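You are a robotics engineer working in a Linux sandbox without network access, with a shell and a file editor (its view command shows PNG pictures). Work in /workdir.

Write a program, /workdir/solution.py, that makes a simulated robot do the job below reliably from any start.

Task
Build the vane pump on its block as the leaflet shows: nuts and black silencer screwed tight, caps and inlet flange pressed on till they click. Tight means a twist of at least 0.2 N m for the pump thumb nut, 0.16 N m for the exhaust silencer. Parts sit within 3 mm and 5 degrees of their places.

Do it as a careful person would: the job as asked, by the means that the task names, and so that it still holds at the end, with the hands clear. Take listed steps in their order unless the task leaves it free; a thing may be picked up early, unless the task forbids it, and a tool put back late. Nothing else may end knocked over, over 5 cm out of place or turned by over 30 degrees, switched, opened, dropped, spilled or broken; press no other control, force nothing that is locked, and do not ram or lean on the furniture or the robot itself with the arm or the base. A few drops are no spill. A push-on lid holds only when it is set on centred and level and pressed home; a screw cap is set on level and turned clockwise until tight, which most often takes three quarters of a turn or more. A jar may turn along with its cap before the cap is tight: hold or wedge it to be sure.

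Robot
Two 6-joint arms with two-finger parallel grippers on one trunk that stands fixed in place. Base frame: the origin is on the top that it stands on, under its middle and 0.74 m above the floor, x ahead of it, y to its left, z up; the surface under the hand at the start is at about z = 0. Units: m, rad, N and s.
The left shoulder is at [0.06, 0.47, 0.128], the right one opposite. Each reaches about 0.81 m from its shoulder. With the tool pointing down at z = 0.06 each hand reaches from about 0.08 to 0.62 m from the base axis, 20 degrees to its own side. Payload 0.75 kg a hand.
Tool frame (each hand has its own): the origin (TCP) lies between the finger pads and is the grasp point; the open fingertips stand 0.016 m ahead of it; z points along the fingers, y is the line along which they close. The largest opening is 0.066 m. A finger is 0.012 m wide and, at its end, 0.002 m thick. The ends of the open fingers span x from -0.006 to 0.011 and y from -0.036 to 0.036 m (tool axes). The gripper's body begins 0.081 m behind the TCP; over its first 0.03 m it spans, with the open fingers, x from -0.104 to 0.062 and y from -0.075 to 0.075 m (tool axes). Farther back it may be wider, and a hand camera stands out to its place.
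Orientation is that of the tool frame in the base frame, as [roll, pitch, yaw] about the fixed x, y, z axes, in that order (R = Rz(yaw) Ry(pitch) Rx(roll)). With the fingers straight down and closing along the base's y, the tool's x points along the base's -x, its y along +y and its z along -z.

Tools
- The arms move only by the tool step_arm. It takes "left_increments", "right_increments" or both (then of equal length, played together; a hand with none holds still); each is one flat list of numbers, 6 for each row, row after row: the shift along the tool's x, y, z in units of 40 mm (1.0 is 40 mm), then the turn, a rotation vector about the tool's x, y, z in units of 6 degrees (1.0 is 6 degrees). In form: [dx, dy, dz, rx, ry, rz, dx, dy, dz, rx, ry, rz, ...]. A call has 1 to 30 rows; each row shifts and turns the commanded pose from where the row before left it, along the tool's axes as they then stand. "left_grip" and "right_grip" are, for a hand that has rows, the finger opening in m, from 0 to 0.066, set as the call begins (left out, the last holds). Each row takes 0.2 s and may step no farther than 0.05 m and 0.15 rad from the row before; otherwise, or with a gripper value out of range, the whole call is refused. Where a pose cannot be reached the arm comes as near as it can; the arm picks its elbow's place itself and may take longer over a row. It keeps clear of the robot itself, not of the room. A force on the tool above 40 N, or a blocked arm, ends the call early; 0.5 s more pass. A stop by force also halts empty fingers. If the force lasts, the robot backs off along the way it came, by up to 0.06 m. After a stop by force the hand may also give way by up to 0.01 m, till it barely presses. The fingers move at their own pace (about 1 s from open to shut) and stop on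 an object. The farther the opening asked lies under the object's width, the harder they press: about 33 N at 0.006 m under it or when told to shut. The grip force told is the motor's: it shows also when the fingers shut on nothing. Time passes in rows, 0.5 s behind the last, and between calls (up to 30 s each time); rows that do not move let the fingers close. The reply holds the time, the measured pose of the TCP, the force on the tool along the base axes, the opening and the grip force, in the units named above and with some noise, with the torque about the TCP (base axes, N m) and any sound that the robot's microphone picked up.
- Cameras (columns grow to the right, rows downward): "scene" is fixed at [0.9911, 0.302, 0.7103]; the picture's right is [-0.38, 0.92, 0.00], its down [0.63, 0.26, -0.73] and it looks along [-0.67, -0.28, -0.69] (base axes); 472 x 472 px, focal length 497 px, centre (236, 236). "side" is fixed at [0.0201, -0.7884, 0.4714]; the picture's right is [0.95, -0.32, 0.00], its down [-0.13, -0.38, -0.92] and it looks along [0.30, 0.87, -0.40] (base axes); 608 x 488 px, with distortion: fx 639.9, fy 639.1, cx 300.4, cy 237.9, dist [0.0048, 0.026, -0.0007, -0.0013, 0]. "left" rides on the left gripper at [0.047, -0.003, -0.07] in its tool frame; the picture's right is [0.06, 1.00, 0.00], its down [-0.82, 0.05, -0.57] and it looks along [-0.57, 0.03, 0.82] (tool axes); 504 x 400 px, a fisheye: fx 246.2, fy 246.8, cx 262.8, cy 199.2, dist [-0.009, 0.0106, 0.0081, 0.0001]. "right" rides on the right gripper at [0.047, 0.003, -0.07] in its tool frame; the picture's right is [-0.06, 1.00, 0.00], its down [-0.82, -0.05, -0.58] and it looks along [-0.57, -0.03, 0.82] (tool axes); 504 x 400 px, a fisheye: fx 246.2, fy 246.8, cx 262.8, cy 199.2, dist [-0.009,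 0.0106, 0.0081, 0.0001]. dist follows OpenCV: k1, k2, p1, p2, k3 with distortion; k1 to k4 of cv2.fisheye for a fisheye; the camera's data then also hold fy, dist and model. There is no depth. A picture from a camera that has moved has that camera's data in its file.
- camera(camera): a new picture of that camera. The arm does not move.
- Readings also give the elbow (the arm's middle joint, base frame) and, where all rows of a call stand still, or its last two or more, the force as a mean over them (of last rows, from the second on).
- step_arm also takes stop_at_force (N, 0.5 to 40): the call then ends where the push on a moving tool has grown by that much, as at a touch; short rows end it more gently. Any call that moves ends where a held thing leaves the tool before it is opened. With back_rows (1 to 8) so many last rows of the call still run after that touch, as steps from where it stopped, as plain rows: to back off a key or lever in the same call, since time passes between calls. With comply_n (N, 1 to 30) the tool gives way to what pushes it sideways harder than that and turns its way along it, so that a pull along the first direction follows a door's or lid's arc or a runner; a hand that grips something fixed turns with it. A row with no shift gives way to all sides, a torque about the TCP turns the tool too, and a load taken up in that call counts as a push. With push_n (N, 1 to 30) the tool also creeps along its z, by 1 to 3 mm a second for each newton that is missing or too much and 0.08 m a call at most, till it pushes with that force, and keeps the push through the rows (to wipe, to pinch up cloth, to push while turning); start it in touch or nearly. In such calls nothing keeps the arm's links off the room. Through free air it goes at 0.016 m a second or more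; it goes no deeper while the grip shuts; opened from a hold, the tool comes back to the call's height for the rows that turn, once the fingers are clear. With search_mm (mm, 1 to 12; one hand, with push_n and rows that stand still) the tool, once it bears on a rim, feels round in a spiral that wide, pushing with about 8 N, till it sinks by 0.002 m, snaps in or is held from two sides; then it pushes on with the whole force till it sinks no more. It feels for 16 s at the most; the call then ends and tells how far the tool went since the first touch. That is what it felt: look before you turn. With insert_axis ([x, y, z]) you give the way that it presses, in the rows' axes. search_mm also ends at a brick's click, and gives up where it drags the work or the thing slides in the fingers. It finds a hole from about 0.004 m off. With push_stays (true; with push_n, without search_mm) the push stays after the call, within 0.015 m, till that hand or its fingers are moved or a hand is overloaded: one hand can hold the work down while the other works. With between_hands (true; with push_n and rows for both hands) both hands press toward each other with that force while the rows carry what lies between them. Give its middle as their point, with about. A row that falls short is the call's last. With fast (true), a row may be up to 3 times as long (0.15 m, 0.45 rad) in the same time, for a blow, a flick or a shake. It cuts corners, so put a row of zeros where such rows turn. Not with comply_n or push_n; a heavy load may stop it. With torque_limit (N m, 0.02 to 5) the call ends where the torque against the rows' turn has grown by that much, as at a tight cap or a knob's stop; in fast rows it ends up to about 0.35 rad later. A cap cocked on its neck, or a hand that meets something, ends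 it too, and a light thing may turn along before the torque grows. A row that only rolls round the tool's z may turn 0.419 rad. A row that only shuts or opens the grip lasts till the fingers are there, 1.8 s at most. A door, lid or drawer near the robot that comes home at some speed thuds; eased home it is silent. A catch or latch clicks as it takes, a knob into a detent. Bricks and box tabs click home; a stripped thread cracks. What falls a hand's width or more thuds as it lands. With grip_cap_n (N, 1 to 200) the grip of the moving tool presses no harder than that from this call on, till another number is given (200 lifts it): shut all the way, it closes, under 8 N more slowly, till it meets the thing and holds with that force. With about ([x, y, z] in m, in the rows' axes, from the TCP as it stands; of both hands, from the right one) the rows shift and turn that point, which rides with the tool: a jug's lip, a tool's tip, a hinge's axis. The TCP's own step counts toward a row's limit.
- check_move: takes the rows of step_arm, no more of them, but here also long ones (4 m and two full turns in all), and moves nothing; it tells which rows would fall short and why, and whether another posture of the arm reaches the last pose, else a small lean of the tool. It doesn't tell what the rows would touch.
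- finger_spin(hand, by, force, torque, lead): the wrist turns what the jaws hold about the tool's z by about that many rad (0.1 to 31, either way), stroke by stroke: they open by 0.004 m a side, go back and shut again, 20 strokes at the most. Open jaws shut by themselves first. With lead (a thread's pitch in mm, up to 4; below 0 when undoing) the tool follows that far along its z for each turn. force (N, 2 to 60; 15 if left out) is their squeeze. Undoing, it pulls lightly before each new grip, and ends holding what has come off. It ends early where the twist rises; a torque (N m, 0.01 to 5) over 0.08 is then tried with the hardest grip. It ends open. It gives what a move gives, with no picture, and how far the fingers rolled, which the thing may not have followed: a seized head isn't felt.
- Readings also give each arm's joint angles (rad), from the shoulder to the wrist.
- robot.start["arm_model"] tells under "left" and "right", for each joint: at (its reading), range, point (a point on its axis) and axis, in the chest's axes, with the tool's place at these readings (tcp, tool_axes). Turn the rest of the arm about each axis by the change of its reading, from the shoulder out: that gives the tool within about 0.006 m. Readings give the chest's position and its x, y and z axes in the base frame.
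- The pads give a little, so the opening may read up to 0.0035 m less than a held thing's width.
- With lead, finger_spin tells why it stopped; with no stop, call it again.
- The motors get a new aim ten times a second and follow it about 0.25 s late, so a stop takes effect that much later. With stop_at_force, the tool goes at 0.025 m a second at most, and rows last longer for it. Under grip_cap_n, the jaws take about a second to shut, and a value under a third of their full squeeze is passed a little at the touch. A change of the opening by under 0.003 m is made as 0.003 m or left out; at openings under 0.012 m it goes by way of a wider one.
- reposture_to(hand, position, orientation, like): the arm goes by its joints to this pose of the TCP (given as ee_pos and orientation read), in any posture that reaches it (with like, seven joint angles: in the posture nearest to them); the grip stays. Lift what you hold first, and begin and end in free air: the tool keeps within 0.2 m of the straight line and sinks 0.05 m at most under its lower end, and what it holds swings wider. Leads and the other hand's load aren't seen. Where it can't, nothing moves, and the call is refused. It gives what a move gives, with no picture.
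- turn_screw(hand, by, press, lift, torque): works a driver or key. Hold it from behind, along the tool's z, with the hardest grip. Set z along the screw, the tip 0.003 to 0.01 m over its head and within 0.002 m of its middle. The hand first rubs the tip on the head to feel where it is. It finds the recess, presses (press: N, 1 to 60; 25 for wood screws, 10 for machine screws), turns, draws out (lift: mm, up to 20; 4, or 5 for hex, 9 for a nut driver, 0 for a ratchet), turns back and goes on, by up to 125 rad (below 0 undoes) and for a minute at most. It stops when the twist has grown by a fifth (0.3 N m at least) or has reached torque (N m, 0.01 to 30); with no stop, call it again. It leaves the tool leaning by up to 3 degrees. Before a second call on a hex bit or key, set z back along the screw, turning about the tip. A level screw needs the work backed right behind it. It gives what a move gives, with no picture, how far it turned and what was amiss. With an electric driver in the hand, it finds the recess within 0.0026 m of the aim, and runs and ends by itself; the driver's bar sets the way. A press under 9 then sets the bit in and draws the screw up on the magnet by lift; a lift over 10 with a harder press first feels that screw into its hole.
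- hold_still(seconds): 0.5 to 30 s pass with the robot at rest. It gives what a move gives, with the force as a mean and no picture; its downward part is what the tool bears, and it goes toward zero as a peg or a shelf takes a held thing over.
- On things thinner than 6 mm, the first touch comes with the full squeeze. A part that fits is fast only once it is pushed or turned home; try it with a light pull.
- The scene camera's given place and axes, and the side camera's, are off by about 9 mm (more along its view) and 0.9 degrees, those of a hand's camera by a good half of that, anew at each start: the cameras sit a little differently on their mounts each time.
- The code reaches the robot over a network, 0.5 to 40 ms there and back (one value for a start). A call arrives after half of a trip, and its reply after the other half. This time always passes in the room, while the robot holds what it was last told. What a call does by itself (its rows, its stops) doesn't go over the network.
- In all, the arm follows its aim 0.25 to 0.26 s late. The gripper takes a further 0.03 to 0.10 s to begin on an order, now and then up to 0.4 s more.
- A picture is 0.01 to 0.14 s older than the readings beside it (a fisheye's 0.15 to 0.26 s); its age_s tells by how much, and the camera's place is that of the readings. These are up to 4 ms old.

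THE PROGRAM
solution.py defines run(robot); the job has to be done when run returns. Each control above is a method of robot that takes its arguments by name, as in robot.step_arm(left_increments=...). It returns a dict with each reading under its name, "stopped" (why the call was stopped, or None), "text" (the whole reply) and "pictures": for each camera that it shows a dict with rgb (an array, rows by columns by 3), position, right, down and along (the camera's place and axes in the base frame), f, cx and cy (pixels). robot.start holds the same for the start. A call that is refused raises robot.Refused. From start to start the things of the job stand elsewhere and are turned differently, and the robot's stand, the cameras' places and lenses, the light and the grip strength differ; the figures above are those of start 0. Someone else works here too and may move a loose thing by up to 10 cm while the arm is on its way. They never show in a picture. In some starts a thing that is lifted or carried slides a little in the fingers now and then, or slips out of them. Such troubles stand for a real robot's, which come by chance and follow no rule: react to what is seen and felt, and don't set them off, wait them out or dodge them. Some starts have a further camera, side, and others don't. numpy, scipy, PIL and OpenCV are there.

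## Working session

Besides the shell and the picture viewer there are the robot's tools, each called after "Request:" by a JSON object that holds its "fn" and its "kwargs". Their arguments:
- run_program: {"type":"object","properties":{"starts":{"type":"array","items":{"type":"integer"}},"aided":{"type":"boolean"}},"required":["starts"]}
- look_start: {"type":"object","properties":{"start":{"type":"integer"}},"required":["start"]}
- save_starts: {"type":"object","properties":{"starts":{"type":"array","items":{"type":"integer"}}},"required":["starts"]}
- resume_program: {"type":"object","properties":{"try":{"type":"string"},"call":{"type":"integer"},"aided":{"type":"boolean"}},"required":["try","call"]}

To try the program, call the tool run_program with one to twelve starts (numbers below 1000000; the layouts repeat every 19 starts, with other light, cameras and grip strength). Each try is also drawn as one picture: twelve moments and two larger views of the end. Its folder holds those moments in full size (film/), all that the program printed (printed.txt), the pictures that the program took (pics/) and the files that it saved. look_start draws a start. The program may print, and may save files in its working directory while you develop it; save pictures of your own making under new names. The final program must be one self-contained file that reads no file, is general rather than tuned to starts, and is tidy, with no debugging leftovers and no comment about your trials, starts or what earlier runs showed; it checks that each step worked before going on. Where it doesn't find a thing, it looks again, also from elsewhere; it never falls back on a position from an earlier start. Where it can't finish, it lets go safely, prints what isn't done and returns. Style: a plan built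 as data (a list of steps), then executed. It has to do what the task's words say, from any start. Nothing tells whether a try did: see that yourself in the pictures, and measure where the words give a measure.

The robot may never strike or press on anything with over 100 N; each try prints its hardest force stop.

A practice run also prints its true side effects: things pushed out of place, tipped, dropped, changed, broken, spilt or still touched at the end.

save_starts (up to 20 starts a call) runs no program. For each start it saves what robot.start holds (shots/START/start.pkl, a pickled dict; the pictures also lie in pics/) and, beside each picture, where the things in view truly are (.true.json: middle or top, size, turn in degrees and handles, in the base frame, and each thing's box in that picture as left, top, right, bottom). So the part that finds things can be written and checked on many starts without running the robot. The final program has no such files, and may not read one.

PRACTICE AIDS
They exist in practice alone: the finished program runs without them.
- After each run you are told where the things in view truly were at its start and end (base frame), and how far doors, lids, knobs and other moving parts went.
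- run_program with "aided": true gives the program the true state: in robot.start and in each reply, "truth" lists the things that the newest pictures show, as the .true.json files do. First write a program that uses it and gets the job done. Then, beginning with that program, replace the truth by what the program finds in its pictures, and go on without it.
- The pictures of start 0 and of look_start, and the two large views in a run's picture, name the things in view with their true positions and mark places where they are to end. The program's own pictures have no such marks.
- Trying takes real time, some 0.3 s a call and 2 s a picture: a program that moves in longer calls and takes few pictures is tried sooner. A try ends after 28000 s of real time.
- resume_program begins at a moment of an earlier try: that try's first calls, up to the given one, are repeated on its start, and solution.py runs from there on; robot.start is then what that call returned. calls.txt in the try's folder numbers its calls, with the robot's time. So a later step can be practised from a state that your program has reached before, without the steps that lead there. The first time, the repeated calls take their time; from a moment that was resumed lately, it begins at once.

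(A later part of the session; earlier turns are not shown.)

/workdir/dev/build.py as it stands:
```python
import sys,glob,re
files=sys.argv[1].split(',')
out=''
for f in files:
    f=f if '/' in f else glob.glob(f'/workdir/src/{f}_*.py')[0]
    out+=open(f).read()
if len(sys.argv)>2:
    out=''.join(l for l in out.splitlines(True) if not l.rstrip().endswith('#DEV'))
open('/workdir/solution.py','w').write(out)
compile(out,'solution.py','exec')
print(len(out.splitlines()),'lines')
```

```bash
cd /workdir; cat src/g_*.py src/h_*.py
```

```text
# ---------------------------------------------------------------- choosing grips and ways

CRUISE = 0.19
STEEPEST = 58
PAD = shift(0.0033, 0, 0.011)
Grasp = namedtuple("Grasp", "cost tool grip gap")
Leg = namedtuple("Leg", "arm take give target")


def lean(yaw, pitch=0):
    """The tool pointing down, turned by yaw and then tipped towards its camera (degrees)."""
    return turn_z(yaw * DEG) @ turn_y(-pitch * DEG) @ DOWN


def slant(tool):
    return np.arccos(np.clip(-tool[2, 2], -1, 1))


def raised(T, by):
    return shift(z=by) @ T


def at_height(T, z):
    return raised(T, z - T[2, 3])


def swung(T, axis, angle):
    """A pose turned about the upright through a point."""
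    return shift(*axis[:2]) @ turn_z(angle) @ shift(*-axis[:2]) @ T


def tips(tool):
    return apply(tool, FINGER_CORNERS[0][:4] * MM)


@lru_cache(None)
def holds(kind, grip):
    """The poses of the tool in a part's frame for this grip. In each, the fingertips
    stay off the table however the part may lie."""
    found = []
    upwards = [np.array([0, 0, 1.0])] + [rest[2, :3] * (s, s, 1) for rest in kind.rests for s in (1, -1)]
    pitches = [0] if grip.endwise and not kind.period else np.r_[-4, 4, np.arange(-180, 180, 7.5)]
    for yaw, pitch, roll in product(grip.sides, pitches, (90, -90) if grip.endwise else (0,)):
        G = shift(z=grip.height) @ turn_x(roll * DEG) @ lean(yaw, pitch) @ inv(PAD) @ shift(-grip.aside)
        for up in upwards:
            if abs(up @ G[:3, 1]) < 0.1 and up @ G[:3, 2] < -np.cos(STEEPEST * DEG):
                heights = kind.solid.points @ up
                lowest = heights.min() + min(2.5 * MM, np.ptp(heights) / 3)
                G = shift(*up * max(lowest - (tips(G) @ up).min(), 0)) @ G
        if hand(round(grip.width / MM) + 3).apart(kind.solid, inv(G)) > 0:
            found.append(G)
    return found


def strain(arm, tool):
    """What a pose costs for slant, stretch and nearness to the joints' ends (inf if out of reach)."""
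    q = arm.joints(tool)
    if (q < LOWEST).any() or (q > HIGHEST).any():
        return np.inf
    return (0.3 * (slant(tool) / (35 * DEG)) ** 2 + 3 * max(1 - q[2], 0) ** 2 + 0.1 * q[3] ** 2
            + 0.01 * q[5] ** 2 + 2 * max(abs(q[5]) - 2.5, 0) ** 2 + 3 * max(q[4] - 1.9, 0, 0.5 - q[4]) ** 2)


def in_reach(arm, tool):
    """The pose, tipped outward as little as is needed to reach it with a bent elbow."""
    outward = unit((tool[:3, 3] - arm.chain.shoulder) * [1, 1, 0])
    for angle in np.arange(0, 45, 2.5) * DEG:
        tipped = pose(tool[:3, 3], np.cross(outward, (0, 0, angle))) @ shift(*-tool[:3, 3]) @ tool
        if arm.joints(tipped)[2] > 0.7:
            return tipped
    return tool


def column(arm, T, top):
    """Joint angles straight up from T to the height of `top`."""
    heights = np.linspace(T[2, 3], top[2, 3], int(abs(top[2, 3] - T[2, 3]) / 0.03) + 2)[1:]
    return [arm.joints(in_reach(arm, at_height(T, z))) for z in heights if z > T[2, 3]]


class Router:
    """Chooses the arm, the grip and, where one grip won't do, stops on the table on a part's way."""
    LEG = 1.0

    def __init__(self, bench, arms):
        self.bench, self.arms = bench, arms
        self.barred = []

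    def room(self, tool, gap, but=None, leeway=0):
        """The least gap between the hand and anything else, as if all but the table gave way by `leeway`."""
        solid = hand(round(gap / MM))
        return min(self.bench.room(solid, tool, but) + leeway, 2 * apply(tool, solid.points)[:, 2].min())

    def grasp(self, arm, grip, tool, but=None, leeway=0):
        """The cost of coming straight down to this pose, and the opening to do it with."""
        above = [raised(tool, 0.02), in_reach(arm, raised(tool, 0.05)), in_reach(arm, at_height(tool, CRUISE))]
        best = Grasp(np.inf, tool, grip, 0)
        if not all(arm.reaches(T) for T in above) or not arm.reaches(raised(tool, 0.025)):
            return best
        worry = sum(weight for other, T, weight in self.barred
                    if other is arm and norm(twist(inv(T) @ tool) / ROW) < 1.5)
        shut = self.room(tool, grip.width, but, leeway)
        for extra, gap in zip((0, 0.15, 1.5), grip.openings) if shut > MM else ():
            if worry + extra + 0.15 > best.cost:
                break
            room = min(shut, self.room(tool, gap, but, leeway))
            if room > MM:
                room = min(room, *(self.room(T, gap, but, leeway) for T in above))
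            if room > MM and worry + extra + (2.5 * MM / room) ** 2 < best.cost:
                best = Grasp(worry + extra + (2.5 * MM / room) ** 2, tool, grip, gap)
        return best

    def options(self, part, T, grips, steepest=STEEPEST, leeway=0):
        """For each arm and hold, the best grasp of the part if it were at T."""
        kind, found = part.kind, {}
        spins = [turn_z(a) for a in np.arange(0, 6.28, kind.period or 15 * DEG)]
        for index, (grip, G) in enumerate((grip, G) for grip in grips for G in holds(kind, grip)):
            tools = [tool for tool in (T @ spin @ G for spin in spins)
                     if abs(tool[2, 1]) < (0.6 if kind.period or leeway else 0.15) and slant(tool) < steepest * DEG]
            for arm in self.arms:
                best = Grasp(8.0, None, grip, 0)
                costs = [strain(arm, tool) + 0.4 * (slant(tool) / (steepest * DEG)) ** 2 + 8 * tool[2, 1] ** 2
                         for tool in tools]
                for cost, tool in sorted(zip(costs, tools), key=lambda pair: pair[0]):
                    if cost + 0.05 > best.cost:
                        break
                    grasp = self.grasp(arm, grip, tool, part, leeway)
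                    best = min(best, grasp._replace(cost=cost + grasp.cost), key=lambda grasp: grasp.cost)
                if best.tool is not None:
                    found[arm, index] = best
        return found

    def stops(self, part, rests):
        """Poses for a part, in these rests, on free spots of the table that are handy for both arms."""
        kind, spots = part.kind, []
        probe = Solid([Prism(circle(kind.solid.radius / MM + 25, step=6), 0, 60)])
        grid = [(x, y) for x in np.arange(0.12, 0.5, 0.02) for y in np.arange(-0.4, 0.41, 0.02)]
        for spot in sorted(grid, key=lambda spot: np.hypot(spot[0] - SHOULDER[0], abs(spot[1]) + SHOULDER[1])):
            if (len(spots) < 8 and all(norm(np.subtract(spot, other)) > 0.09 for other in spots)
                    and self.bench.room(probe, shift(*spot), part) > 0):
                spots.append(spot)
        return [shift(*spot) @ turn_z(yaw) @ rest for spot in spots for rest in rests
                for yaw in np.arange(0, (kind.period or 0.1) if abs(rest[2, 2]) > 0.9 else 6.28, 45 * DEG)]

    def leg(self, taking, giving, target):
        """The cheapest leg that joins these options, with its cost."""
        shared = [(self.LEG + taking[key].cost + giving[key].cost, Leg(key[0], taking[key], giving[key], target))
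                  for key in taking if key in giving]
        return min(shared, key=lambda pair: pair[0], default=(np.inf, None))

    def route(self, part, target, steepest):
        """The legs that take a part to the target, to be held there at no more than this slant."""
        kind = part.kind
        start, goal = self.options(part, part.T, kind.grips), self.options(part, target, kind.grips[:1], steepest)
        if not start or not goal:
            return None
        cost, last = self.leg(start, goal, target)
        best = (cost, [last] if last else None)
        if cost < 2 * self.LEG + 1:
            return best[1]
        rests = [rest for rest in kind.rests if rest[2, 2] > (0.9 if part.T[2, 2] > 0.9 else -0.9)]
        stops = [(T, self.options(part, T, kind.grips)) for T in self.stops(part, rests)]
        reached = [(0.0, [], start)]
        for _ in range(3):
            further = []
            for T, options in stops:
                ways = [(so_far, legs, *self.leg(taking, options, T)) for so_far, legs, taking in reached]
                so_far, legs, cost, leg = min(ways, key=lambda way: way[0] + way[2], default=(np.inf, 0, 0, 0))
                if so_far + cost + self.LEG < best[0]:
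                    further.append((so_far + cost, legs + [leg], options))
                    rest, last = self.leg(options, goal, target)
                    if so_far + cost + rest < best[0]:
                        best = (so_far + cost + rest, legs + [leg, last])
            reached = further
        return best[1]

    def lift(self, part, leeway=0):
        """The best way to just pick a part up, as a leg that ends anywhere."""
        options = self.options(part, part.T, [*part.kind.grips, *part.kind.spares], leeway=leeway)
        arm, index = min(options, key=lambda key: options[key].cost, default=(None, None))
        return arm and Leg(arm, options[arm, index], None, None)

    def hinders(self, other, part):
        """Whether the fingers could get at the part if this other one were gone."""
        self.bench.loose.remove(other)
        freed = self.options(part, part.T, part.kind.grips)
        self.bench.loose.append(other)
        return bool(freed)

    def unblock(self, part):
        """What to put elsewhere when a part has no route, and its leg: a neighbour that is in the way,
        else the part itself, if need be with the fingers brushing what is beside it."""
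        neighbours = sorted(self.bench.loose, key=lambda other: norm(other.middle() - part.middle()))[1:4]
        hemmed_in = not self.options(part, part.T, part.kind.grips)
        tries = [(other, 0) for other in neighbours if hemmed_in and self.hinders(other, part)]
        for thing, leeway in tries + [(part, 0), (part, 0.0015), (part, 0.003)]:
            leg = self.lift(thing, leeway)
            if leg:
                return thing, leg
        return part, None


# ---------------------------------------------------------------- moving and looking

PARKED = (0.3, 0.45, 0.3, 0, 0)
SURVEY = [(0.3, 0.42, 0.28, 0, 0), (0.36, 0.42, 0.28, 10, 30), (0.3, 0.17, 0.28, 0, 28), (0.28, 0.17, 0.27, 0, 0),
          (0.28, 0.14, 0.27, -45, 0), (0.24, 0.17, 0.28, -90, 25), (0.24, 0.22, 0.27, -90, 0),
          (0.25, 0.24, 0.28, -170, 10), (0.27, 0.33, 0.27, 160, 0), (0.3, 0.42, 0.28, -90, 0)]
CLOSE_UPS = [(45, 10), (0, 0), (0, 30), (-45, 10), (-90, 20), (-135, 10)]
ALL_SIDES = [(0, 10), (-60, 15), (60, 15), (-120, 10), (120, 10), (180, 0), (0, 35), (-30, 35), (30, 35)]
ASLANT, PLUMB = (-0.3, 0, 0.954), (0, 0, 1)


def own_side(arm, x, y, z, yaw, pitch):
    """A pose given for the left hand, for either hand."""
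    side = -arm.chain.sign
    return shift(x, side * y, z) @ lean(side * yaw, pitch)


def looking_at(arm, point, R, distance, along=ASLANT):
    """The pose of the tool, turned like R, whose camera has the point this far off along this line."""
    return shift(*(point - R[:3, :3] @ (arm.mount[:3, 3] + distance * np.array(along)))) @ R


def between(a, b):
    count = int(np.abs(b - a).max() / 0.06) + 1
    return [a + (b - a) * share for share in np.arange(1, count + 1) / count]


class Explorer:
    """Moves the arms clear of things, and learns from their cameras where everything is."""

    def __init__(self, robot):
        self.robot = robot
        self.arms = [Arm(robot, "left"), Arm(robot, "right")]
        self.bench = self.router = self.calibration = None

    def go(self, arm, path, **options):
        """Follow these joint angles. The joints' friction alone can stop a move, so one stop is forgiven."""
        if not arm.follow(path, **options):
            arm.check_grip()
            nearest = int(np.argmin(norm(np.array(path) - arm.q)))
            if not arm.follow(path[nearest:], **{**options, "stride": 0.02}):
                raise Trouble(f"the {arm.side} arm was stopped: {arm.stopped}")

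    def move(self, arm, T, step=0.012, **options):
        self.go(arm, arm.line(T, step), **options)

    def clear(self, arm, path):
        """The least gap to other things along these joint angles."""
        least = Solid.FAR
        for q in path if self.bench else ():
            tool = arm.tool(q)
            least = min(least, self.router.room(tool, arm.gap))
            if arm.held:
                least = min(least, self.bench.room(arm.held.kind.solid, tool @ arm.held.T))
        return least

    def way(self, arm, T):
        """Joint angles that lead up from here, over and down to T."""
        ways = []
        for height, by_home in ((CRUISE, 0), (0.24, 0), (0.3, 0), (CRUISE, 1), (0.3, 1)):
            ends = (arm.tool(), T)
            start, end = (in_reach(arm, at_height(E, height)) if E[2, 3] < height else E for E in ends)
            stops = [arm.joints(E) for E in (start, *[own_side(arm, *PARKED)] * by_home, end)]
            over = [q for a, b in zip(stops, stops[1:]) for q in between(a, b)]
            ways.append((self.clear(arm, over), column(arm, ends[0], start) + over + column(arm, T, end)[-2::-1]))
            if ways[-1][0] > 0.015:
                break
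        return max(ways, key=lambda way: way[0])[1] + [arm.joints(T)]

    def rise(self, arm):
        """Lift the hand straight up into free air."""
        path = column(arm, arm.tool(), at_height(arm.tool(), CRUISE - 0.01))
        if path:
            self.go(arm, path)

    def park(self, arm):
        T = own_side(arm, *PARKED)
        if norm(arm.tool()[:3, 3] - T[:3, 3]) > 0.04:
            self.go(arm, self.way(arm, T))

    def make_way(self, arm):
        self.park(self.arms[1 - self.arms.index(arm)])

    def travel(self, arm, T, grip=None):
        """Bring the tool to T, with the other arm out of the way."""
        self.make_way(arm)
        if grip and self.bench and self.router.room(arm.tool(), grip) < 0.008:
            self.rise(arm)
        self.go(arm, self.way(arm, T), grip=grip)

    def shoot(self, arm, T):
        self.travel(arm, T, FULL_GAP)
        return arm, arm.q, arm.picture()

    def tour(self, higher=0):
        return [self.shoot(arm, raised(own_side(arm, *place), higher)) for arm in self.arms for place in SURVEY]

    def close_ups(self):
        middle = apply(self.bench.block.T, (0, 0, 0.03))
        poses = [(arm, looking_at(arm, middle, lean(-arm.chain.sign * yaw, pitch), 0.24))
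                 for arm in self.arms[::-1] for yaw, pitch in CLOSE_UPS]
        return [self.shoot(arm, T) for arm, T in poses
                if strain(arm, T) < 1 and self.router.room(T, FULL_GAP) > 0.019]

    def find_block(self, shots):
        """A first calibration, from the pictures in which the block is plain to see. Tells whether it is."""
        sightings = []
        for arm, q, picture in shots:
            view = arm.view(picture, q)
            for _, T in Chart(view, (0.3, 0), 0.9, 0.004).matches(BLOCK.shape[:5], np.eye(4), 2 * np.pi, 2):
                fit = best_fit(view, BLOCK.shape, T, table_spread(T, 0.008, 0.012, 0.05, 0.05), 3)
                if fit.score > 0.45 and fit.share > 0.4:
                    sightings.append((arm, q, view, fit))
        best = max((fit for *_, fit in sightings), key=lambda fit: fit.support, default=None)
        sightings = [(*where, fit) for *where, fit in sightings
                     if (np.abs(twist(inv(best.T) @ fit.T)) < [0.06] * 3 + [0.25] * 3).all()]
        if len({arm for arm, *_ in sightings}) < 2:
            return False
        self.calibration = Calibration(self.arms, shift(*best.T[:2, 3]) @ turn_z(yaw_of(best.T)))
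        self.calibration.solve(sightings, 8)
        return True

    def calibrate(self, shots):
        sightings = []
        for arm, q, picture in shots:
            view = arm.view(picture, q)
            fit = best_fit(view, BLOCK.shape, self.calibration.block, self.calibration.doubt(arm, q), 3, (8, 4, 2, 2))
            if fit.score > 0.45 and fit.share > 0.25:
                sightings.append((arm, q, view, fit))
        self.calibration.solve(sightings)
        self.bench = Bench(self.calibration.block)
        self.router = Router(self.bench, self.arms)
        views = [arm.view(picture, q) for arm, q, picture in shots]
        self.bench.find_leaflet(views)
        trace('calibrated',len(sightings),twist(self.calibration.block)*SC,[a.errors[:6]*57.3 for a in self.arms]) #DEV
        return views

    def survey(self):
        """Look over the whole table: calibrate the arms on the block, and find the parts."""
        for arm in self.arms:
            arm.restart()
        for higher in (0, -0.04, 0.04):
            shots = self.tour(higher)
            for arm in self.arms:
                arm.find_mount([picture for owner, _, picture in shots if owner is arm][::4])
            if self.find_block(shots):
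                break
        else:
            raise Trouble("the block wasn't found")
        self.calibrate(shots)
        views = self.calibrate(shots + self.close_ups())
        for kind in SCATTERED:
            fit = self.bench.search(views, kind)
            if fit.score:
                self.bench.loose.append(Thing(kind, fit.T))
                self.bench.loose[-1].score=fit.score #DEV
        trace('found',[(p.kind.name,round(getattr(p,'score',0),2)) for p in self.bench.loose[4:]]) #DEV

    def look(self, arm):
        return arm.view(arm.picture())

    def refit(self, view, part, along):
        """Fit a part anew near where it was. Tells whether it is there. The plates and the lying
        silencer look much the same end for end, so from near by they are tried both ways round."""
        kind, seen = part.kind, self.bench.screened(view, part.kind, part.T, part)
        upright = abs(part.T[2, 2]) > 0.9
        turn = 12 * along if kind.period or not upright else 0.001
        ways = [part.T] + [swung(part.T, part.middle(), np.pi)] * (kind.period > np.pi or kind is SILENCER and not upright)
        fits = [best_fit(seen, kind.shape, T, table_spread(T, along, 0.002, 0.008, turn), 5) for T in ways]
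        fit = fits[-1] if fits[-1].support > 1.15 * fits[0].support + 2 else fits[0]
        trace('refit',part.kind.name,round(fit.score,2),round(fit.share,2),twist(inv(part.T)@fit.T)*SC,note('refit',seen,[(part.kind.shape,fit.T)])) #DEV
        if fit.score < (0.33 if tint_fits(seen, kind, fit.T) else 0.55) or abs(fit.T[2, 3] - part.T[2, 3]) > 0.005:
            return False
        part.T = fit.T
        return True

    def viewpoints(self, arm, point, distance, turns, along=ASLANT):
        """Poses, turned by these yaws and pitches, from which the hand's camera can look at a point."""
        for yaw, pitch in turns:
            T = looking_at(arm, point, lean(-arm.chain.sign * yaw, pitch), distance, along)
            if strain(arm, T) < 1.5 and self.router.room(T, FULL_GAP) > 0.015:
                yield T

    def views_of(self, point, *distances):
        """Views of a point from all round, by the nearer arm first."""
        for distance, arm in product(distances, sorted(self.arms, key=lambda arm: norm(arm.chain.shoulder - point))):
            for T in self.viewpoints(arm, point, distance, ALL_SIDES):
                self.travel(arm, T, FULL_GAP)
                yield self.look(arm)

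    def confirm(self, part):
        """Look closely at what seems to be a part, and take it as a loose one if it is."""
        self.bench.loose.append(part)
        views = list(islice(self.views_of(part.middle(), 0.17, 0.22, 0.28), 3))
        fit = self.bench.identify(views, part) if views else Fit(part.T)
        trace('confirm',part.kind.name,len(views),round(fit.score,2),round(fit.support),Thing(part.kind,fit.T).middle()*1000,fit.T[2,:3],[note('confirm',self.bench.screened(v,part.kind,fit.T,part),[(part.kind.shape,fit.T)]) for v in views]) #DEV
        self.bench.loose.remove(part)
        if (fit.score < 0.5 or self.bench.taken(apply(fit.T, [part.kind.solid.middle]))
                or np.mean([tint_fits(view, part.kind, fit.T) for view in views]) < 0.5):
            self.bench.ruled_out.append(part)
            return False
        part.T = fit.T
        self.bench.loose.append(part)
        return True

    def seek(self, kind, near=None):
        """Find a part of this kind: round about where it was, then anywhere."""
        def batches():
            nearby = self.views_of(near * [1, 1, 0], 0.28) if near is not None else iter(())
            yield from iter(lambda: list(islice(nearby, 2)), [])
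            yield [arm.view(picture, q) for arm, q, picture in self.tour() + self.close_ups()]

        views, self.bench.ruled_out = [], []
        for batch in batches():
            views = batch + views
            for _ in range(2):
                fit = self.bench.search(views, kind, fallen=True)
                trace('seek',kind.name,len(views),round(fit.score,2),fit.score and Thing(kind,fit.T).middle()*1000,[note('seek',v,[(kind.shape,fit.T)] if fit.score else []) for v in batch[:2]]) #DEV
                if not fit.score:
                    break
                if self.confirm(Thing(kind, fit.T)):
                    return self.bench.loose[-1]
        raise Trouble(f"no {kind.name} was found")
```

```bash
cd /workdir; cat src/i_*.py
```

```text
# ---------------------------------------------------------------- handling the parts

NUDGES = [(0, 0), (0, 0), *[(r * MM * np.cos(a), r * MM * np.sin(a))
                            for r, count in ((1.2, 6), (2.2, 8)) for a in np.arange(count) * 2 * np.pi * 5 / count]]
PLAY = np.array([0.9, 0.9, 0]) * MM
IN_HAND = [(0.0005, 0.0005, 0.008, 1), (0.0007, 0.004, 0.02, 4), (0.003, 0.003, 0.008, 4), (0.002, 0.003, 0.08, 6),
           (0.002, 0.003, 0.3, 10)]


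def squared(part):
    """A held part's pose in the tool's frame, once the closing pads have centred it and lined it up."""
    T, flat = part.T, part.grip.endwise or part.kind.period and len(part.grip.sides) <= 2
    middle = apply(T, (0, 0, part.grip.height))
    across = np.eye(3)[np.argmax(np.abs(T[1, :3]))] * T[1, :3] if flat else T[1, :3] * [1, 1, 0]
    return pose(middle * [1, 0, 1], turn_between(T[:3, :3] @ unit(across), (0, 1, 0))) @ shift(*-middle) @ T


def encloses(part, thing, prism):
    """Whether a round part sits over this slim prism of a thing."""
    middle = apply(thing.T, (*prism.outline[:, :2].mean(0), 0))
    return not part.kind.period and np.ptp(prism.outline[:, 1]) < 0.015 and norm((middle - part.T[:3, 3])[:2]) < 0.004


class Handler(Explorer):
    """Picks parts up, keeps an eye on them in the hand and sets them down."""

    def settle(self, arm, T, within, tries=3, about=np.eye(4)):
        """Move to T while the tool's point `about` is too far off. Tells how far off it stays."""
        for left in range(tries, -1, -1):
            miss = (arm.tool() @ about - T @ about)[:3, 3]
            if norm(miss * [1, 1, 0.5]) < within or not left:
                trace('settle',tries-left,miss*1000) #DEV
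                return miss
            self.move(arm, T)

    def take(self, part, leg):
        """Look at a part twice on the way down to it, grip it and lift it."""
        arm, kind, planned = leg.arm, part.kind, part.T
        G = inv(planned) @ leg.take.tool
        clear = apply(planned, kind.solid.points)[:, 2].max() - apply(leg.take.tool, PAD[:3, 3])[2] + 0.018
        self.travel(arm, in_reach(arm, raised(leg.take.tool, clear + 0.04)), leg.take.gap)
        for along in (0.004, 0.002):
            if not self.refit(self.look(arm), part, along):
                self.bench.loose.remove(part)
                self.seek(kind, planned[:3, 3])
                raise Moved(f"the {kind.name} has been moved")
            change = twist(inv(planned) @ part.T)
            if norm(change[:3]) > 0.008 or norm(change[3:]) > 8 * DEG:
                raise Moved(f"the {kind.name} has been moved")
            if along > 0.003:
                self.move(arm, in_reach(arm, raised(part.T @ G, clear)))
        self.move(arm, raised(part.T @ G, 0.008), 0.008)
        if self.settle(arm, part.T @ G, 0.001)[2] > 0.005:
            raise Trouble(f"the fingers met something beside the {kind.name}")
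        if apply(part.T, kind.solid.points)[:, 2].max() - tips(part.T @ G)[:, 2].min() < 0.0045:
            arm.follow(arm.line(raised(part.T @ G, -0.005), 0.002), relax=False)
        self.bench.loose.remove(part)
        arm.held = Thing(kind, inv(arm.tool()) @ part.T, leg.take.grip)
        arm.grip(0)
        arm.check_grip()
        self.move(arm, in_reach(arm, raised(arm.tool(), 0.03)), 0.006)
        self.see_held(arm, self.look(arm), first=True)

    def see_held(self, arm, view, first=False):
        """Fit the held part anew. It may have slid between the pads, most likely downward, or swung about them."""
        arm.check_grip()
        tool, kind, guess = arm.tool(), arm.held.kind, squared(arm.held)
        seen = copy.copy(view)
        seen.screens = bodies(fingers(round(arm.held.grip.width / MM) + 2.6), tool)
        seen = self.bench.screened(seen, kind, tool @ guess)
        to_own = adjoint(inv(guess) @ PAD @ turn_y(np.arctan2(-tool[2, 0], -tool[2, 2])))
        fit = Fit(tool @ guess, support=-np.inf)
        for aside, down, swing, tries in IN_HAND[2 * first:]:
            doubt = to_own @ np.diag(np.array([aside, 0.0004, down, 0.008, swing, 0.012]) ** 2) @ to_own.T
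            further = best_fit(seen, kind.shape, tool @ guess, doubt, tries, (14, 8, 4, 2, 2) if tries > 1 else (3, 2, 2))
            if further.support > 1.08 * fit.support + 0.7:
                fit = further
        trace('held',round(arm.gap*1000,1),round(fit.support,1),round(fit.score,2),round(fit.share,2),twist(inv(PAD)@inv(tool)@fit.T@inv(arm.held.T)@PAD)*SC,note('held',seen,[(kind.shape,fit.T)])) #DEV
        arm.held.T = inv(tool) @ fit.T if fit.score > 0.35 else guess

    def let_go(self, arm, gap):
        """Stop pushing, open the fingers and lift them clear. Gives the part as it was left."""
        arm.relax()
        part, arm.held = Thing(arm.held.kind, arm.part()), None
        arm.grip(gap)
        self.withdraw(arm)
        return part

    def withdraw(self, arm):
        self.move(arm, raised(arm.tool(), 0.012), 0.004)
        self.move(arm, in_reach(arm, raised(arm.tool(), 0.035)))

    def set_down(self, arm, T, gap):
        """Stand the held part on the table at T."""
        self.travel(arm, in_reach(arm, raised(T, 0.02) @ inv(arm.held.T)))
        self.see_held(arm, self.look(arm))
        self.move(arm, raised(T, 0.006) @ inv(arm.held.T))
        self.move(arm, raised(T, -0.003) @ inv(arm.held.T), 0.003, relax=False)
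        part = self.let_go(arm, gap)
        part.T = shift(*(part.T - T)[:2, 3]) @ T
        self.bench.loose.append(part)

    def shelve(self, arm):
        """Set the held part on a free spot of the table, away from where it is now."""
        part = Thing(arm.held.kind, arm.part())
        self.rise(arm)
        turns = range(0, 360, round(part.kind.period / DEG) or 20)
        spots = [T @ turn_z(yaw * DEG) for T in self.router.stops(part, part.kind.rests) for yaw in turns
                 if norm((T - part.T)[:2, 3]) > 0.1]
        tools = [(T, T @ inv(arm.held.T)) for T in spots]
        ways = [(strain(arm, tool) + 8 * tool[2, 1] ** 2, T, tool) for T, tool in tools if slant(tool) < 65 * DEG]
        ways = [(cost, T, self.router.grasp(arm, arm.held.grip, tool))
                for cost, T, tool in sorted(ways, key=lambda way: way[0])[:40]]
        for cost, T, grasp in sorted(ways, key=lambda way: way[0] + way[2].cost):
            if cost + grasp.cost < np.inf and arm.allows(self.way(arm, grasp.tool)):
                return self.set_down(arm, T, grasp.gap)
        raise Trouble(f"there is no room to set the {part.kind.name} down")

    def plan_leg(self, kind, target, steepest):
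        """The part to move next on the way to having one of this kind at the target, and its leg."""
        for _ in range(20):
            parts = [part for part in self.bench.loose if part.kind is kind] or [self.seek(kind)]
            part = min(parts, key=lambda part: norm(part.T[:3, 3] - target[:3, 3]))
            legs = self.router.route(part, target, steepest)
            part, leg = (part, legs[0]) if legs else self.router.unblock(part)
            if leg is None:
                break
            trace('route',part.kind.name,[f"{l.arm.side} {slant(l.take.tool)/DEG:.0f}/{slant(l.give.tool)/DEG:.0f} ({l.take.cost:.1f},{l.give.cost:.1f}) {l.target[:2,3]}" for l in legs] if legs else ('LIFT',leg.arm.side,round(slant(leg.take.tool)/DEG),round(leg.take.cost,1),leg.take.grip.width,leg.take.gap)) #DEV
            self.make_way(leg.arm)
            refused = [(leg.arm, grasp.tool, np.inf) for grasp in (leg.take, leg.give)
                       if grasp and not leg.arm.allows(self.way(leg.arm, grasp.tool))]
            if not refused:
                return part, leg
            self.router.barred += refused
        raise Trouble(f"no hand can get at the {kind.name}")

    def bring(self, kind, target, steepest):
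        """Get a part into the hand that will take it to the target. Gives the leg and the part's end pose."""
        for _ in range(9):
            part, leg = self.plan_leg(kind, target, steepest)
            end = leg.give and leg.give.tool @ inv(leg.take.tool) @ part.T
            try:
                self.take(part, leg)
            except Moved:
                trace('MOVED') #DEV
                continue
            except Trouble:
                self.router.barred.append((leg.arm, leg.take.tool, 0.5))
                raise
            if leg.target is target:
                return leg, end
            if leg.give:
                self.set_down(leg.arm, end, leg.give.gap)
            else:
                self.shelve(leg.arm)
        raise Trouble(f"the {kind.name} couldn't be brought")


class Fitter(Handler):
    """Builds the parts in. Places are reckoned from the block, as the working hand's camera sees it."""

    def see_block(self, arm, view, part):
        """The block's pose as this arm finds it, in a view that shows the part before it."""
        block = self.bench.block
        seen = self.bench.screened(view, block.kind, block.T, block)
        seen.screens = seen.screens + bodies(part.kind.shape, part.T)
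        fit = best_fit(seen, block.kind.shape, block.T, self.calibration.doubt(arm, arm.q), 2, (9, 5, 3, 2, 2))
        trace('block',round(fit.score,2),round(fit.support),twist(inv(block.T@shift(0.03,0,0.1))@fit.T@shift(0.03,0,0.1))*SC,note('block',seen,[(block.kind.shape,fit.T)])) #DEV
        return fit.T if fit.score > 0.3 else block.T

    def sight(self, arm):
        view = self.look(arm)
        self.see_held(arm, view)
        return self.see_block(arm, view, Thing(arm.held.kind, arm.part()))

    def place(self, step):
        """The step's place in the block's frame."""
        host = next((thing for thing in self.bench.built if thing.kind is step.host), self.bench.block)
        return inv(self.bench.block.T) @ host.T @ step.place

    def fetch(self, step):
        """Get the step's part in hand. Gives the leg, and the part's pose at release in the block's frame."""
        leg, end = self.bring(step.kind, self.bench.block.T @ raised(self.place(step), step.drop), step.steepest)
        return leg, inv(self.bench.block.T) @ end

    def lower(self, arm, T, entry):
        """Lower the held part, in short steps near the entry's height, to a little below T or till it is held up."""
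        goal = z = arm.part()[2, 3]
        while goal > T[2, 3] - 0.005 and z - goal < 0.0045:
            goal = max(goal - (0.003 if goal > entry - 0.01 else 0.008), T[2, 3] - 0.005)
            if not arm.follow(arm.line(at_height(T, goal) @ inv(arm.held.T), 0.003), relax=False):
                break
            z = arm.part()[2, 3]
            trace('lower',round(goal*1000),(arm.part()-at_height(T,goal))[:3,3]*1000,arm.force) #DEV

    def insert(self, arm, step, place):
        """Lower the held part to its place, lifting it and shifting it a little when it catches.
        A vane is lifted above the shaft, which else hides it from the camera."""
        def over(block, z):
            return block @ at_height(place, z) @ inv(arm.held.T)

        hover = step.entry + 0.004
        for count, nudge in enumerate(NUDGES):
            if step.host or not count:
                self.travel(arm, in_reach(arm, over(self.bench.block.T, SHAFT_TOP * MM if step.host else hover + 0.012)))
                block = self.sight(arm)
                if self.router.room(over(self.bench.block.T, place[2, 3]), arm.held.grip.width) < -0.001:
                    raise Trouble(f"the {step.kind.name} has slid too far in the fingers")
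                self.move(arm, over(block, hover + 0.004), 0.008)
                self.settle(arm, over(block, hover), 0.001, 2, arm.held.T)
            aim = self.sight(arm) @ shift(*nudge)
            self.settle(arm, over(aim, hover), 0.0008, 2, arm.held.T)
            self.lower(arm, aim @ place, step.entry)
            block = self.sight(arm)
            now = inv(block) @ arm.part()
            trace('INSERTED',twist(inv(place)@now)*SC) #DEV
            if now[2, 3] - place[2, 3] < 0.003:
                return block
            hover = hover if step.host else now[2, 3] + 0.004
            self.move(arm, over(block, hover), 0.003)
        raise Trouble(f"the {step.kind.name} won't go in")

    def block_view(self, arm, part):
        """A new view, its camera placed by what it shows of the block; and the block as the arm finds it."""
        view = self.look(arm)
        block = self.see_block(arm, view, part)
        back = self.bench.block.T @ inv(block)
        view.T, view.screens = back @ view.T, [moved(screen, back) for screen in view.screens]
        return view, block

    def locate(self, view, part, along, sunk=False):
        """Fit a part on the block anew. Of one that is sunk into others, only the top shows."""
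        level = part.T[2, 3] + (part.kind.height + 0.004 if sunk else 0.004)
        view, shape = copy.copy(view), part.kind.top if sunk else part.kind.shape
        for thing in (thing for thing in self.bench.built + [self.bench.block] if thing is not part):
            view.screens = view.screens + bodies([prism for prism in thing.kind.shape if thing.T[2, 3] + prism.z1 > level
                                                  and not encloses(part, thing, prism)], thing.T)
        to_own = adjoint(shift(z=part.kind.height / 2))
        doubt = np.r_[along, along, 0.002, 8 * along, 8 * along, 0.04 if part.kind.period else 0.001]
        fit = best_fit(view, shape, part.T, to_own @ np.diag(doubt ** 2) @ to_own.T, 3, (8, 4, 2, 2))
        fit.seen,fit.shape=view,shape #DEV
        return fit

    def inspect(self, arm, step):
        """The step's part, if the camera finds it in its place or caught above it."""
        kind, seat, sunk = step.kind, self.bench.block.T @ self.place(step), step.host is not None
        top = apply(seat, (0, 0, kind.height))
        others = (self.viewpoints(arm, top, 0.17, [(yaw, 0) for yaw, _ in ALL_SIDES], PLUMB) if sunk
                  else self.viewpoints(arm, top, 0.17, ALL_SIDES))
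        for T in (None, *islice(others, 2)):
            if T is not None:
                self.travel(arm, T, FULL_GAP)
            view, _ = self.block_view(arm, Thing(kind, seat))
            fits = [self.locate(view, Thing(kind, at_height(seat, z)), 0.001, sunk)
                    for z in np.arange(seat[2, 3], seat[2, 3] + MM if sunk else step.entry + 0.004, 0.005)]
            fit = max(fits, key=lambda fit: fit.support * fit.score * (1.3 if fit is fits[0] else 1))
            trace('inspect',step.kind.name,round(fit.score,2),round(fit.share,2),round(fit.support),twist(inv(seat)@fit.T)*SC,np.round([f.support*f.score for f in fits],1),tint_fits(fit.seen,step.kind,fit.T,kind.height-MM),note('sits',fit.seen,[(fit.shape,fit.T)])) #DEV
            if sunk and fit.share > 0.55 and tint_fits(view, kind, fit.T, kind.height - MM):
                fit.T = at_height(fit.T, seat[2, 3])
            elif sunk or fit.share < 0.2:
                continue
            if fit.score > 0.4:
                self.follow_rotor(view, seat)
                return Thing(kind, fit.T)

    def follow_rotor(self, view, seat):
        """A rotor has play on its shaft: see how the one beside this seat stands now."""
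        for rotor in self.bench.built:
            if rotor.kind in (TALL_ROTOR, SHORT_ROTOR) and (np.abs(rotor.T - seat)[:3, 3] < (0.02, 0.02, 0.005)).all():
                fit = self.locate(view, rotor, 0.0005, True)
                trace('rotor',round(fit.score,2),twist(inv(self.bench.block.T)@fit.T)*SC) #DEV
                if fit.score > 0.4:
                    rotor.T = at_height(fit.T, rotor.T[2, 3])

    def on_place(self, step, height=0.003):
        """The loose part that lies on the step's place, or up to this much above it."""
        seat = self.bench.block.T @ self.place(step)
        for part in self.bench.loose:
            miss = twist(inv(seat) @ part.T)
            if (part.kind is step.kind and norm(miss[:2]) < 0.003 and miss[2] < height
                    and norm([*miss[3:5], wrap(miss[5], part.kind.period) if part.kind.period else 0]) < 5 * DEG):
                return part

    def accept(self, step):
        """Count the step's part as built in, if it lies in its place."""
        part = self.on_place(step)
        if part is None:
            raise Trouble(f"the {step.kind.name} isn't in its place")
        self.bench.loose.remove(part)
        seat = self.bench.block.T @ self.place(step)
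        part.T = shift(*seat[:3, 3] + np.clip((part.T - seat)[:3, 3], -PLAY, PLAY)) @ turn_z(yaw_of(part.T))
        self.bench.build_in(part)

    def release(self, leg, step):
        """Let go of the part on its place, and see where it stays."""
        self.let_go(leg.arm, leg.give.gap)
        return self.look_after(leg.arm, step)

    def look_after(self, arm, step):
        """Look for the step's part on its place, else round about; from now on it counts as loose."""
        part = self.inspect(arm, step)
        if part is None:
            return self.seek(step.kind, (self.bench.block.T @ self.place(step))[:3, 3])
        self.bench.loose.append(part)
        return part

    def stack(self, step):
        """Lower the part over the shaft and the studs, or into its slot."""
        if not self.on_place(step):
            leg, place = self.fetch(step)
            self.insert(leg.arm, step, place)
            self.release(leg, step)
        self.accept(step)
```

```bash
cd /workdir; cat src/j_*.py src/k_*.py
```

```text
class Builder(Fitter):
    """Screws and presses parts on, and carries out the steps of the plan."""
    NOTCH = 7.5 * DEG

    def arc(self, arm, kind, tool, axis, but=None):
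        """The ends of the turn about the axis, a quarter at most, that the hand has room and reach for."""
        def possible(notches):
            T = swung(tool, axis, notches * self.NOTCH)
            return (strain(arm, T) < 2 and arm.joints(T)[2] > min(arm.joints(tool)[2] - 0.1, 0.8)
                    and self.router.room(T, kind.grips[0].openings[0], but) > 0.003)

        free = set(filter(possible, range(-20, 21)))
        spans = [(first, len(list(takewhile(free.__contains__, range(first - 1, first - 13, -1))))) for first in free]
        first, span = max(spans, key=lambda pair: pair[1] - 0.2 * abs(pair[0] - pair[1] / 2), default=(0, 0))
        return first * self.NOTCH, (first - span) * self.NOTCH

    def swing(self, arm, tool, axis, to, **options):
        """Turn the hand about the axis to this angle, the faster the less the wrist has to go round."""
        turn = np.clip(0.0045 / (0.0033 + HAND * np.sin(slant(tool))), 0.07, 0.25)
        now = yaw_of(arm.tool() @ inv(tool))
        angles = np.linspace(now, to, int(abs(to - now) / (0.9 * turn)) + 2)[1:]
        arm.follow([arm.joints(swung(tool, axis, angle)) for angle in angles], turn=turn, **options)

    def start_thread(self, step):
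        """Set the part on its thread and turn it till it stays down under a light pull."""
        leg, place = self.fetch(step)
        arm = leg.arm
        end = self.bench.block.T @ place
        first, last = self.arc(arm, step.kind, end @ inv(arm.held.T), end[:3, 3])
        trace('arc',first/DEG,last/DEG) #DEV
        for nudge in NUDGES[:8]:
            aim = shift(*nudge) @ place
            end = self.insert(arm, step, swung(aim, aim[:3, 3], first)) @ aim
            self.swing(arm, raised(end, -0.005) @ inv(arm.held.T), end[:3, 3], last, relax=False)
            arm.follow(arm.line(raised(arm.tool(), 0.008), 0.003), relax=False)
            height = (inv(self.sight(arm)) @ arm.part())[2, 3]
            trace('pulled',round((height-step.entry)*1000,1),arm.force) #DEV
            if height < step.entry + 0.0025:
                return self.release(leg, step)
        raise Trouble(f"the {step.kind.name} doesn't catch on its thread")

    def stroke(self, arm, step, tool, axis, first, last):
        """Grip the part and turn it from the first angle to the last. Gives the torque it resists with."""
        self.swing(arm, tool, axis, first)
        self.settle(arm, swung(tool, axis, first), 0.002, 2)
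        arm.grip(0, grip_cap_n=step.squeeze)
        trace('shut',arm.gap,arm.squeeze,(arm.tool()-swung(tool,axis,first))[:3,3]*1000) #DEV
        torque, grip = 0, step.kind.grips[0]
        if arm.gap > grip.width - 0.004:
            self.swing(arm, raised(tool, -0.003), axis, last, relax=False)
            torque = -arm.torque if arm.gap > grip.width - 0.004 else 0
            trace('turned',round(-arm.torque,3),arm.force,arm.gap,(arm.tool()-swung(tool,axis,last))[:3,3]*1000) #DEV
            arm.relax()
        arm.grip(grip.openings[0], grip_cap_n=200)
        return torque

    def tighten(self, step, part):
        """Turn the part, stroke by stroke, till it is down and has twice resisted with the step's torque."""
        place = self.place(step)
        seat = self.bench.block.T @ place
        options = [(arm, grasp, *self.arc(arm, step.kind, grasp.tool, seat[:3, 3], part))
                   for (arm, _), grasp in self.router.options(part, seat, step.kind.grips, step.steepest).items()]
        if not options:
            raise Trouble(f"no hand can turn the {step.kind.name}")
        arm, grasp, first, last = min(options, key=lambda way: way[1].cost + 1 / (0.01 + way[2] - way[3]))
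        trace('tighten',arm.side,round(slant(grasp.tool)/DEG),first/DEG,last/DEG) #DEV
        self.travel(arm, in_reach(arm, raised(swung(grasp.tool, seat[:3, 3], first), 0.035)), grasp.grip.openings[0])
        heights, firm = [], 0
        while firm < 2 and (len(heights) < 4 or heights[-1] < heights[-4] - 0.0005):
            view, block = self.block_view(arm, part)
            fit = self.locate(view, Thing(step.kind, at_height(seat, part.T[2, 3])), 0.0006)
            trace('height',round(fit.score,2),round(fit.share,2),twist(inv(seat)@fit.T)*SC,note('height',fit.seen,[(fit.shape,fit.T)])) #DEV
            part.T = fit.T if fit.score > 0.4 else part.T
            heights.append(part.T[2, 3] - seat[2, 3])
            end = raised(block @ place, heights[-1])
            tool = end @ inv(seat) @ grasp.tool
            if len(heights) == 1:
                self.move(arm, swung(tool, end[:3, 3], first), 0.006)
            for short in range(4):
                if firm < 2:
                    stop = last + short * self.NOTCH * (heights[-1] < 0.002) * (first - last > 0.7)
                    firm += self.stroke(arm, step, tool, end[:3, 3], first, stop) > step.torque + 0.07
        self.withdraw(arm)
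        part.T = (self.inspect(arm, step) or part).T
        return firm == 2

    def screw(self, step):
        """Start the part on its thread, run it down and tighten it."""
        if not self.on_place(step, step.drop + 0.003):
            self.start_thread(step)
        part = self.on_place(step, step.drop + 0.003)
        if not part or not self.tighten(step, part):
            raise Trouble(f"the {step.kind.name} doesn't get tight")
        self.accept(step)

    def press(self, step):
        """Set the part on, and push on its top with the fingertips, a little harder each time, till it clicks."""
        leg, place = self.fetch(step)
        arm, arm.sounds = leg.arm, ""
        end = self.insert(arm, step, place) @ raised(place, -step.drop)
        tool = end @ inv(arm.held.T)
        self.let_go(arm, leg.give.gap)
        arm.grip(leg.give.grip.width - 0.011)
        tool = shift(*apply(end, (0, 0, step.kind.height)) - tips(tool).mean(0)) @ tool
        self.settle(arm, raised(tool, step.drop + 0.004), 0.001, 2)
        for depth in np.arange(0, 0.021, 0.004):
            if arm.clicked() or not arm.follow(arm.line(raised(tool, -depth), 0.003), relax=False):
                break
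            trace('pressed',depth,arm.sounds,arm.force,(arm.tool()-tool)[:3,3]*1000) #DEV
        arm.relax()
        self.withdraw(arm)
        arm.grip(FULL_GAP)
        self.look_after(arm, step)
        if not arm.clicked():
            raise Trouble(f"the {step.kind.name} didn't click")
        self.accept(step)

    def recover(self, step):
        """After trouble: have both hands empty and in free air, and know where the part is."""
        for arm in self.arms:
            if arm.held and arm.grips():
                self.shelve(arm)
            elif arm.held:
                lost, near, arm.held = arm.held, arm.part()[:3, 3], None
                arm.grip(lost.grip.openings[1])
                self.rise(arm)
                seat = self.bench.block.T @ self.place(step)
                if lost.kind is step.kind and norm((near - seat[:3, 3])[:2]) < 0.03:
                    self.look_after(arm, step)
                else:
                    self.seek(lost.kind, near)
            self.rise(arm)

    def carry_out(self, step, attempts=6):
        for attempt in range(attempts):
            try:
                if attempt:
                    self.recover(step)
                return step.action(self, step)
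            except (Trouble, self.robot.Refused) as trouble:
                print(f"{step}: {trouble}")
                trace('TROUBLE',trouble) #DEV
        raise Trouble(f"{step} failed {attempts} times")

    def finish(self):
        """Leave nothing in the hands, and take them clear of the work."""
        for arm in self.arms:
            with suppress(Trouble, self.robot.Refused):
                if arm.held and arm.grips():
                    self.shelve(arm)
            with suppress(Trouble, self.robot.Refused):
                self.park(arm)


# ---------------------------------------------------------------- the plan (mm, degrees, N, N m)

class Step:
    """Build a part in by an action. Its foot ends at `place` in the frame of the `host`, and first meets
    something at the height `entry`. The hand lowers it to `drop` above its place, at a slant of `steepest`
    at most. A screwed part is tight at `torque`, and is turned with the grip force `squeeze`."""

    def __init__(self, action, kind, place, entry, host=None, drop=0, steepest=40, torque=None, squeeze=200):
        self.action, self.kind, self.host, self.steepest = action, kind, host, steepest
        self.place, self.entry, self.drop = shift(*np.multiply(place, MM)), entry * MM, drop * MM
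        self.torque, self.squeeze = torque, squeeze

    def __str__(self):
        return f"{self.action.__name__} the {self.kind.name}"


PLAN = [
    Step(Builder.stack, TALL_ROTOR, (PAD_X, SHAFT_Y, 34), SHAFT_TOP),
    Step(Builder.stack, TALL_STATOR, (PAD_X, 0, 34), SHAFT_TOP),
    Step(Builder.stack, BROWN_VANE, (14.6, 0, 0), 64, TALL_ROTOR, drop=13, steepest=20),
    Step(Builder.stack, BROWN_VANE, (-14.6, 0, 0), 64, TALL_ROTOR, drop=13, steepest=20),
    Step(Builder.stack, DIVIDING_PLATE, (PAD_X, 0, 64), SHAFT_TOP),
    Step(Builder.stack, SHORT_ROTOR, (PAD_X, SHAFT_Y, 74), SHAFT_TOP),
    Step(Builder.stack, SHORT_STATOR, (PAD_X, 0, 74), SHAFT_TOP),
    Step(Builder.stack, BLACK_VANE, (14.6, 0, 0), 94, SHORT_ROTOR, drop=12, steepest=20),
    Step(Builder.stack, BLACK_VANE, (-14.6, 0, 0), 94, SHORT_ROTOR, drop=12, steepest=20),
    Step(Builder.stack, END_PLATE, (PAD_X, 0, 94), SHAFT_TOP),
    Step(Builder.screw, NUT, (PAD_X, -STUD_Y, 106.3), STUD_TOP, drop=7, steepest=10, torque=0.2),
    Step(Builder.screw, NUT, (PAD_X, STUD_Y, 106.3), STUD_TOP, drop=7, steepest=10, torque=0.2),
    Step(Builder.screw, SILENCER, (PORT_X, -PORT_Y, 31.7), 37, drop=5.3, steepest=10, torque=0.16, squeeze=24),
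    Step(Builder.press, SHAFT_CAP, (PAD_X, SHAFT_Y, 109), SHAFT_TOP, drop=5, steepest=20),
    Step(Builder.press, BALLAST_CAP, (PORT_X, 0, 31.7), 42.8, drop=5, steepest=20),
    Step(Builder.press, FLANGE, (PORT_X, PORT_Y, 31.7), 42.8, drop=5, steepest=20),
]


def run(robot):
    robot=ROBOT[0]=Counting(robot) #DEV
    builder, left = Builder(robot), list(PLAN)
    try:
        builder.survey()
        while left:
            checkpoint(builder,robot); trace('=====',len(PLAN)-len(left),left[0],robot.t) #DEV
            builder.carry_out(left[0])
            del left[0]
    except (Trouble, robot.Refused) as trouble:
        print(f"Stopped: {trouble}")
    builder.finish()
    print("Not done: " + "; ".join(map(str, left)) if left else "The pump is built.")
```

```bash
cd /workdir; ls runs | tail -20; grep -n -i "out of reach\|fall short\|falls short" runs/036_start239/replies.txt | cut -c1-600 | head -8; cat dev/mk.sh dev/tr.sh; cat dev/dbg.py
```

```text
031_start0
032_start0
033_start1
033_start2
033_start3
033_start5
034_start209
034_start210
034_start211
034_start212
034_start213
034_start215
035_start209
035_start214
036_start230
036_start235
036_start236
036_start237
036_start238
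036_start239
339:339 check_move {} right hand would fall short: row 19, 20, 21 (row 19: the arm would meet the robot's body; short by 0.014 m and 0.0 rad; another posture of the arm reaches the last pose)
341:341 check_move {} right hand would fall short: row 17, 18, 19 (row 17: the arm would meet the robot's body; short by 0.006 m and 0.0 rad; another posture of the arm reaches the last pose)
350:350 step_arm {} right hand out of reach, approached as far as the arm can: row 4 (row 4: the arm would meet the robot's body; short by 0.005 m and 0.0 rad)
351:351 step_arm {} right hand out of reach, approached as far as the arm can: row 1 (row 1: the arm would meet the robot's body; short by 0.006 m and 0.017 rad)
352:352 step_arm {} right hand out of reach, approached as far as the arm can: row 1 (row 1: the arm would meet the robot's body; short by 0.01 m and 0.017 rad)
353:353 step_arm {} right hand out of reach, approached as far as the arm can: row 1 (row 1: the arm would meet the robot's body; short by 0.011 m and 0.017 rad)
355:355 check_move {} right hand would fall short: row 20, 21, 22, 23, 24 (row 20: the arm would meet the robot's body; short by 0.015 m and 0.0 rad; no clear posture reaches the last pose from here; it does with the tool turned by [-0.035, 0.244, -0.07] rad about the base axes)
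357:357 check_move {} right hand would fall short: row 8, 9 (row 8: the arm would meet the robot's body; short by 0.01 m and 0.0 rad; another posture of the arm reaches the last pose)
#!/bin/bash
cd /workdir; python3 dev/build.py a,b,c,d,e,f,g,h,i,j,k,dev/dbg.py$1
#!/bin/bash
# tr.sh RUN [tail N] [width]
grep -v -e "REPLY camera" -e 'REPLY step_arm None {"[a-z]* joints allow[^{]*]}$' /workdir/runs/$1*/trace.txt | sed -E 's/"[a-z]+ joints allow a turn about the tool.s z of": \[[^]]*\],? ?//; s/  +/ /g' | cut -c1-${3:-200} | tail -${2:-40}


import pickle,time,os
np.set_printoptions(precision=2,suppress=True,linewidth=170)
SC=np.array([1000,1000,1000,57.3,57.3,57.3])
COUNT=[0]
def overlay(view,items,scale=2):
    im=cv2.resize(view.rgb[:,:,::-1],None,fx=scale,fy=scale,interpolation=cv2.INTER_CUBIC)
    for k,(shape,T) in enumerate(items):
        pts,tg,piece,w,seen=visible_edges(shape,apply(inv(T),view.T[:3,3]))
        P=apply(T,pts[seen]); P=P[view.sees(P)]
        for u in (view.project(P)+0.5)*scale-0.5: cv2.circle(im,(int(u[0]*16),int(u[1]*16)),8,[(0,0,255),(0,255,0),(255,0,255),(255,255,0)][k%4],-1,cv2.LINE_AA,4)
    return im
def note(tag,view,items=()):
    COUNT[0]+=1; os.makedirs('o',exist_ok=True)
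    cv2.imwrite(f'o/{COUNT[0]:03d}_{tag.replace(" ","_")}.jpg',overlay(view,items),[1,88])
    pickle.dump((view.rgb,view.T,view.screens,[T for _,T in items]),open(f'o/{COUNT[0]:03d}.pkl','wb'))
    return COUNT[0]
class Counting:
    def __init__(s,robot): s.r=robot; s.n=0; s.t=0; s.truth=None; s.start=robot.start; s.Refused=robot.Refused
    def __getattr__(s,name):
        if name.startswith('__'): raise AttributeError(name)
        f=getattr(s.r,name)
        def call(*a,**k):
            s.n+=1; r=f(*a,**k); s.t=r.get('time_s',s.t); s.truth=r.get('truth') or s.truth
            extra={key:v for key,v in r.items() if not key.startswith(('left_','right_','chest')) and 'joints allow' not in key and key not in ('taken','text','truth','pictures','time_s','stopped','every row is in reach','arm_model','stops so far')}
            if extra or r.get('stopped'): trace('REPLY',name,r.get('stopped'),str(extra)[:600])
            with open('replies.txt','a') as o: print(s.n,name,{a:b for a,b in k.items() if 'incr' not in a},' | '.join(l for l in r['text'].split('\n') if not l.startswith(('left_','right_','chest','time_s')) and 'joints allow' not in l)[:900],file=o)
            return r
        return call
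def upgrade(F):
    F.__class__=Builder
    old,F.bench.built=F.bench.built,[]
    for p in old: F.bench.build_in(p)
    return F
class Keep(pickle.Pickler):
    def persistent_id(s,o):
        if isinstance(o,Counting): return ('robot',)
        if isinstance(o,type) and globals().get(o.__name__) is o: return ('global',o.__name__)
        if isinstance(o,Kind):
            for k,v in globals().items():
                if v is o: return ('global',k)
def checkpoint(state,robot):
    os.makedirs('ck',exist_ok=True); Keep(open(f'ck/{robot.n}.pkl','wb')).dump(state); trace('CHECKPOINT')
def restore(robot,run,n):
    import glob
    class Load(pickle.Unpickler):
        def persistent_load(s,p): return robot if p[0]=='robot' else globals()[p[1]]
    robot.n=n
    return Load(open(glob.glob(f'/workdir/runs/{run}*/ck/{n}.pkl')[0],'rb')).load()
ROBOT=[None]
def trace(*a):
    with open('trace.txt','a') as f: print(f'[{ROBOT[0].n if ROBOT[0] else 0}]',*[str(x).replace('np.float64','').replace('array','') for x in a],file=f)
```

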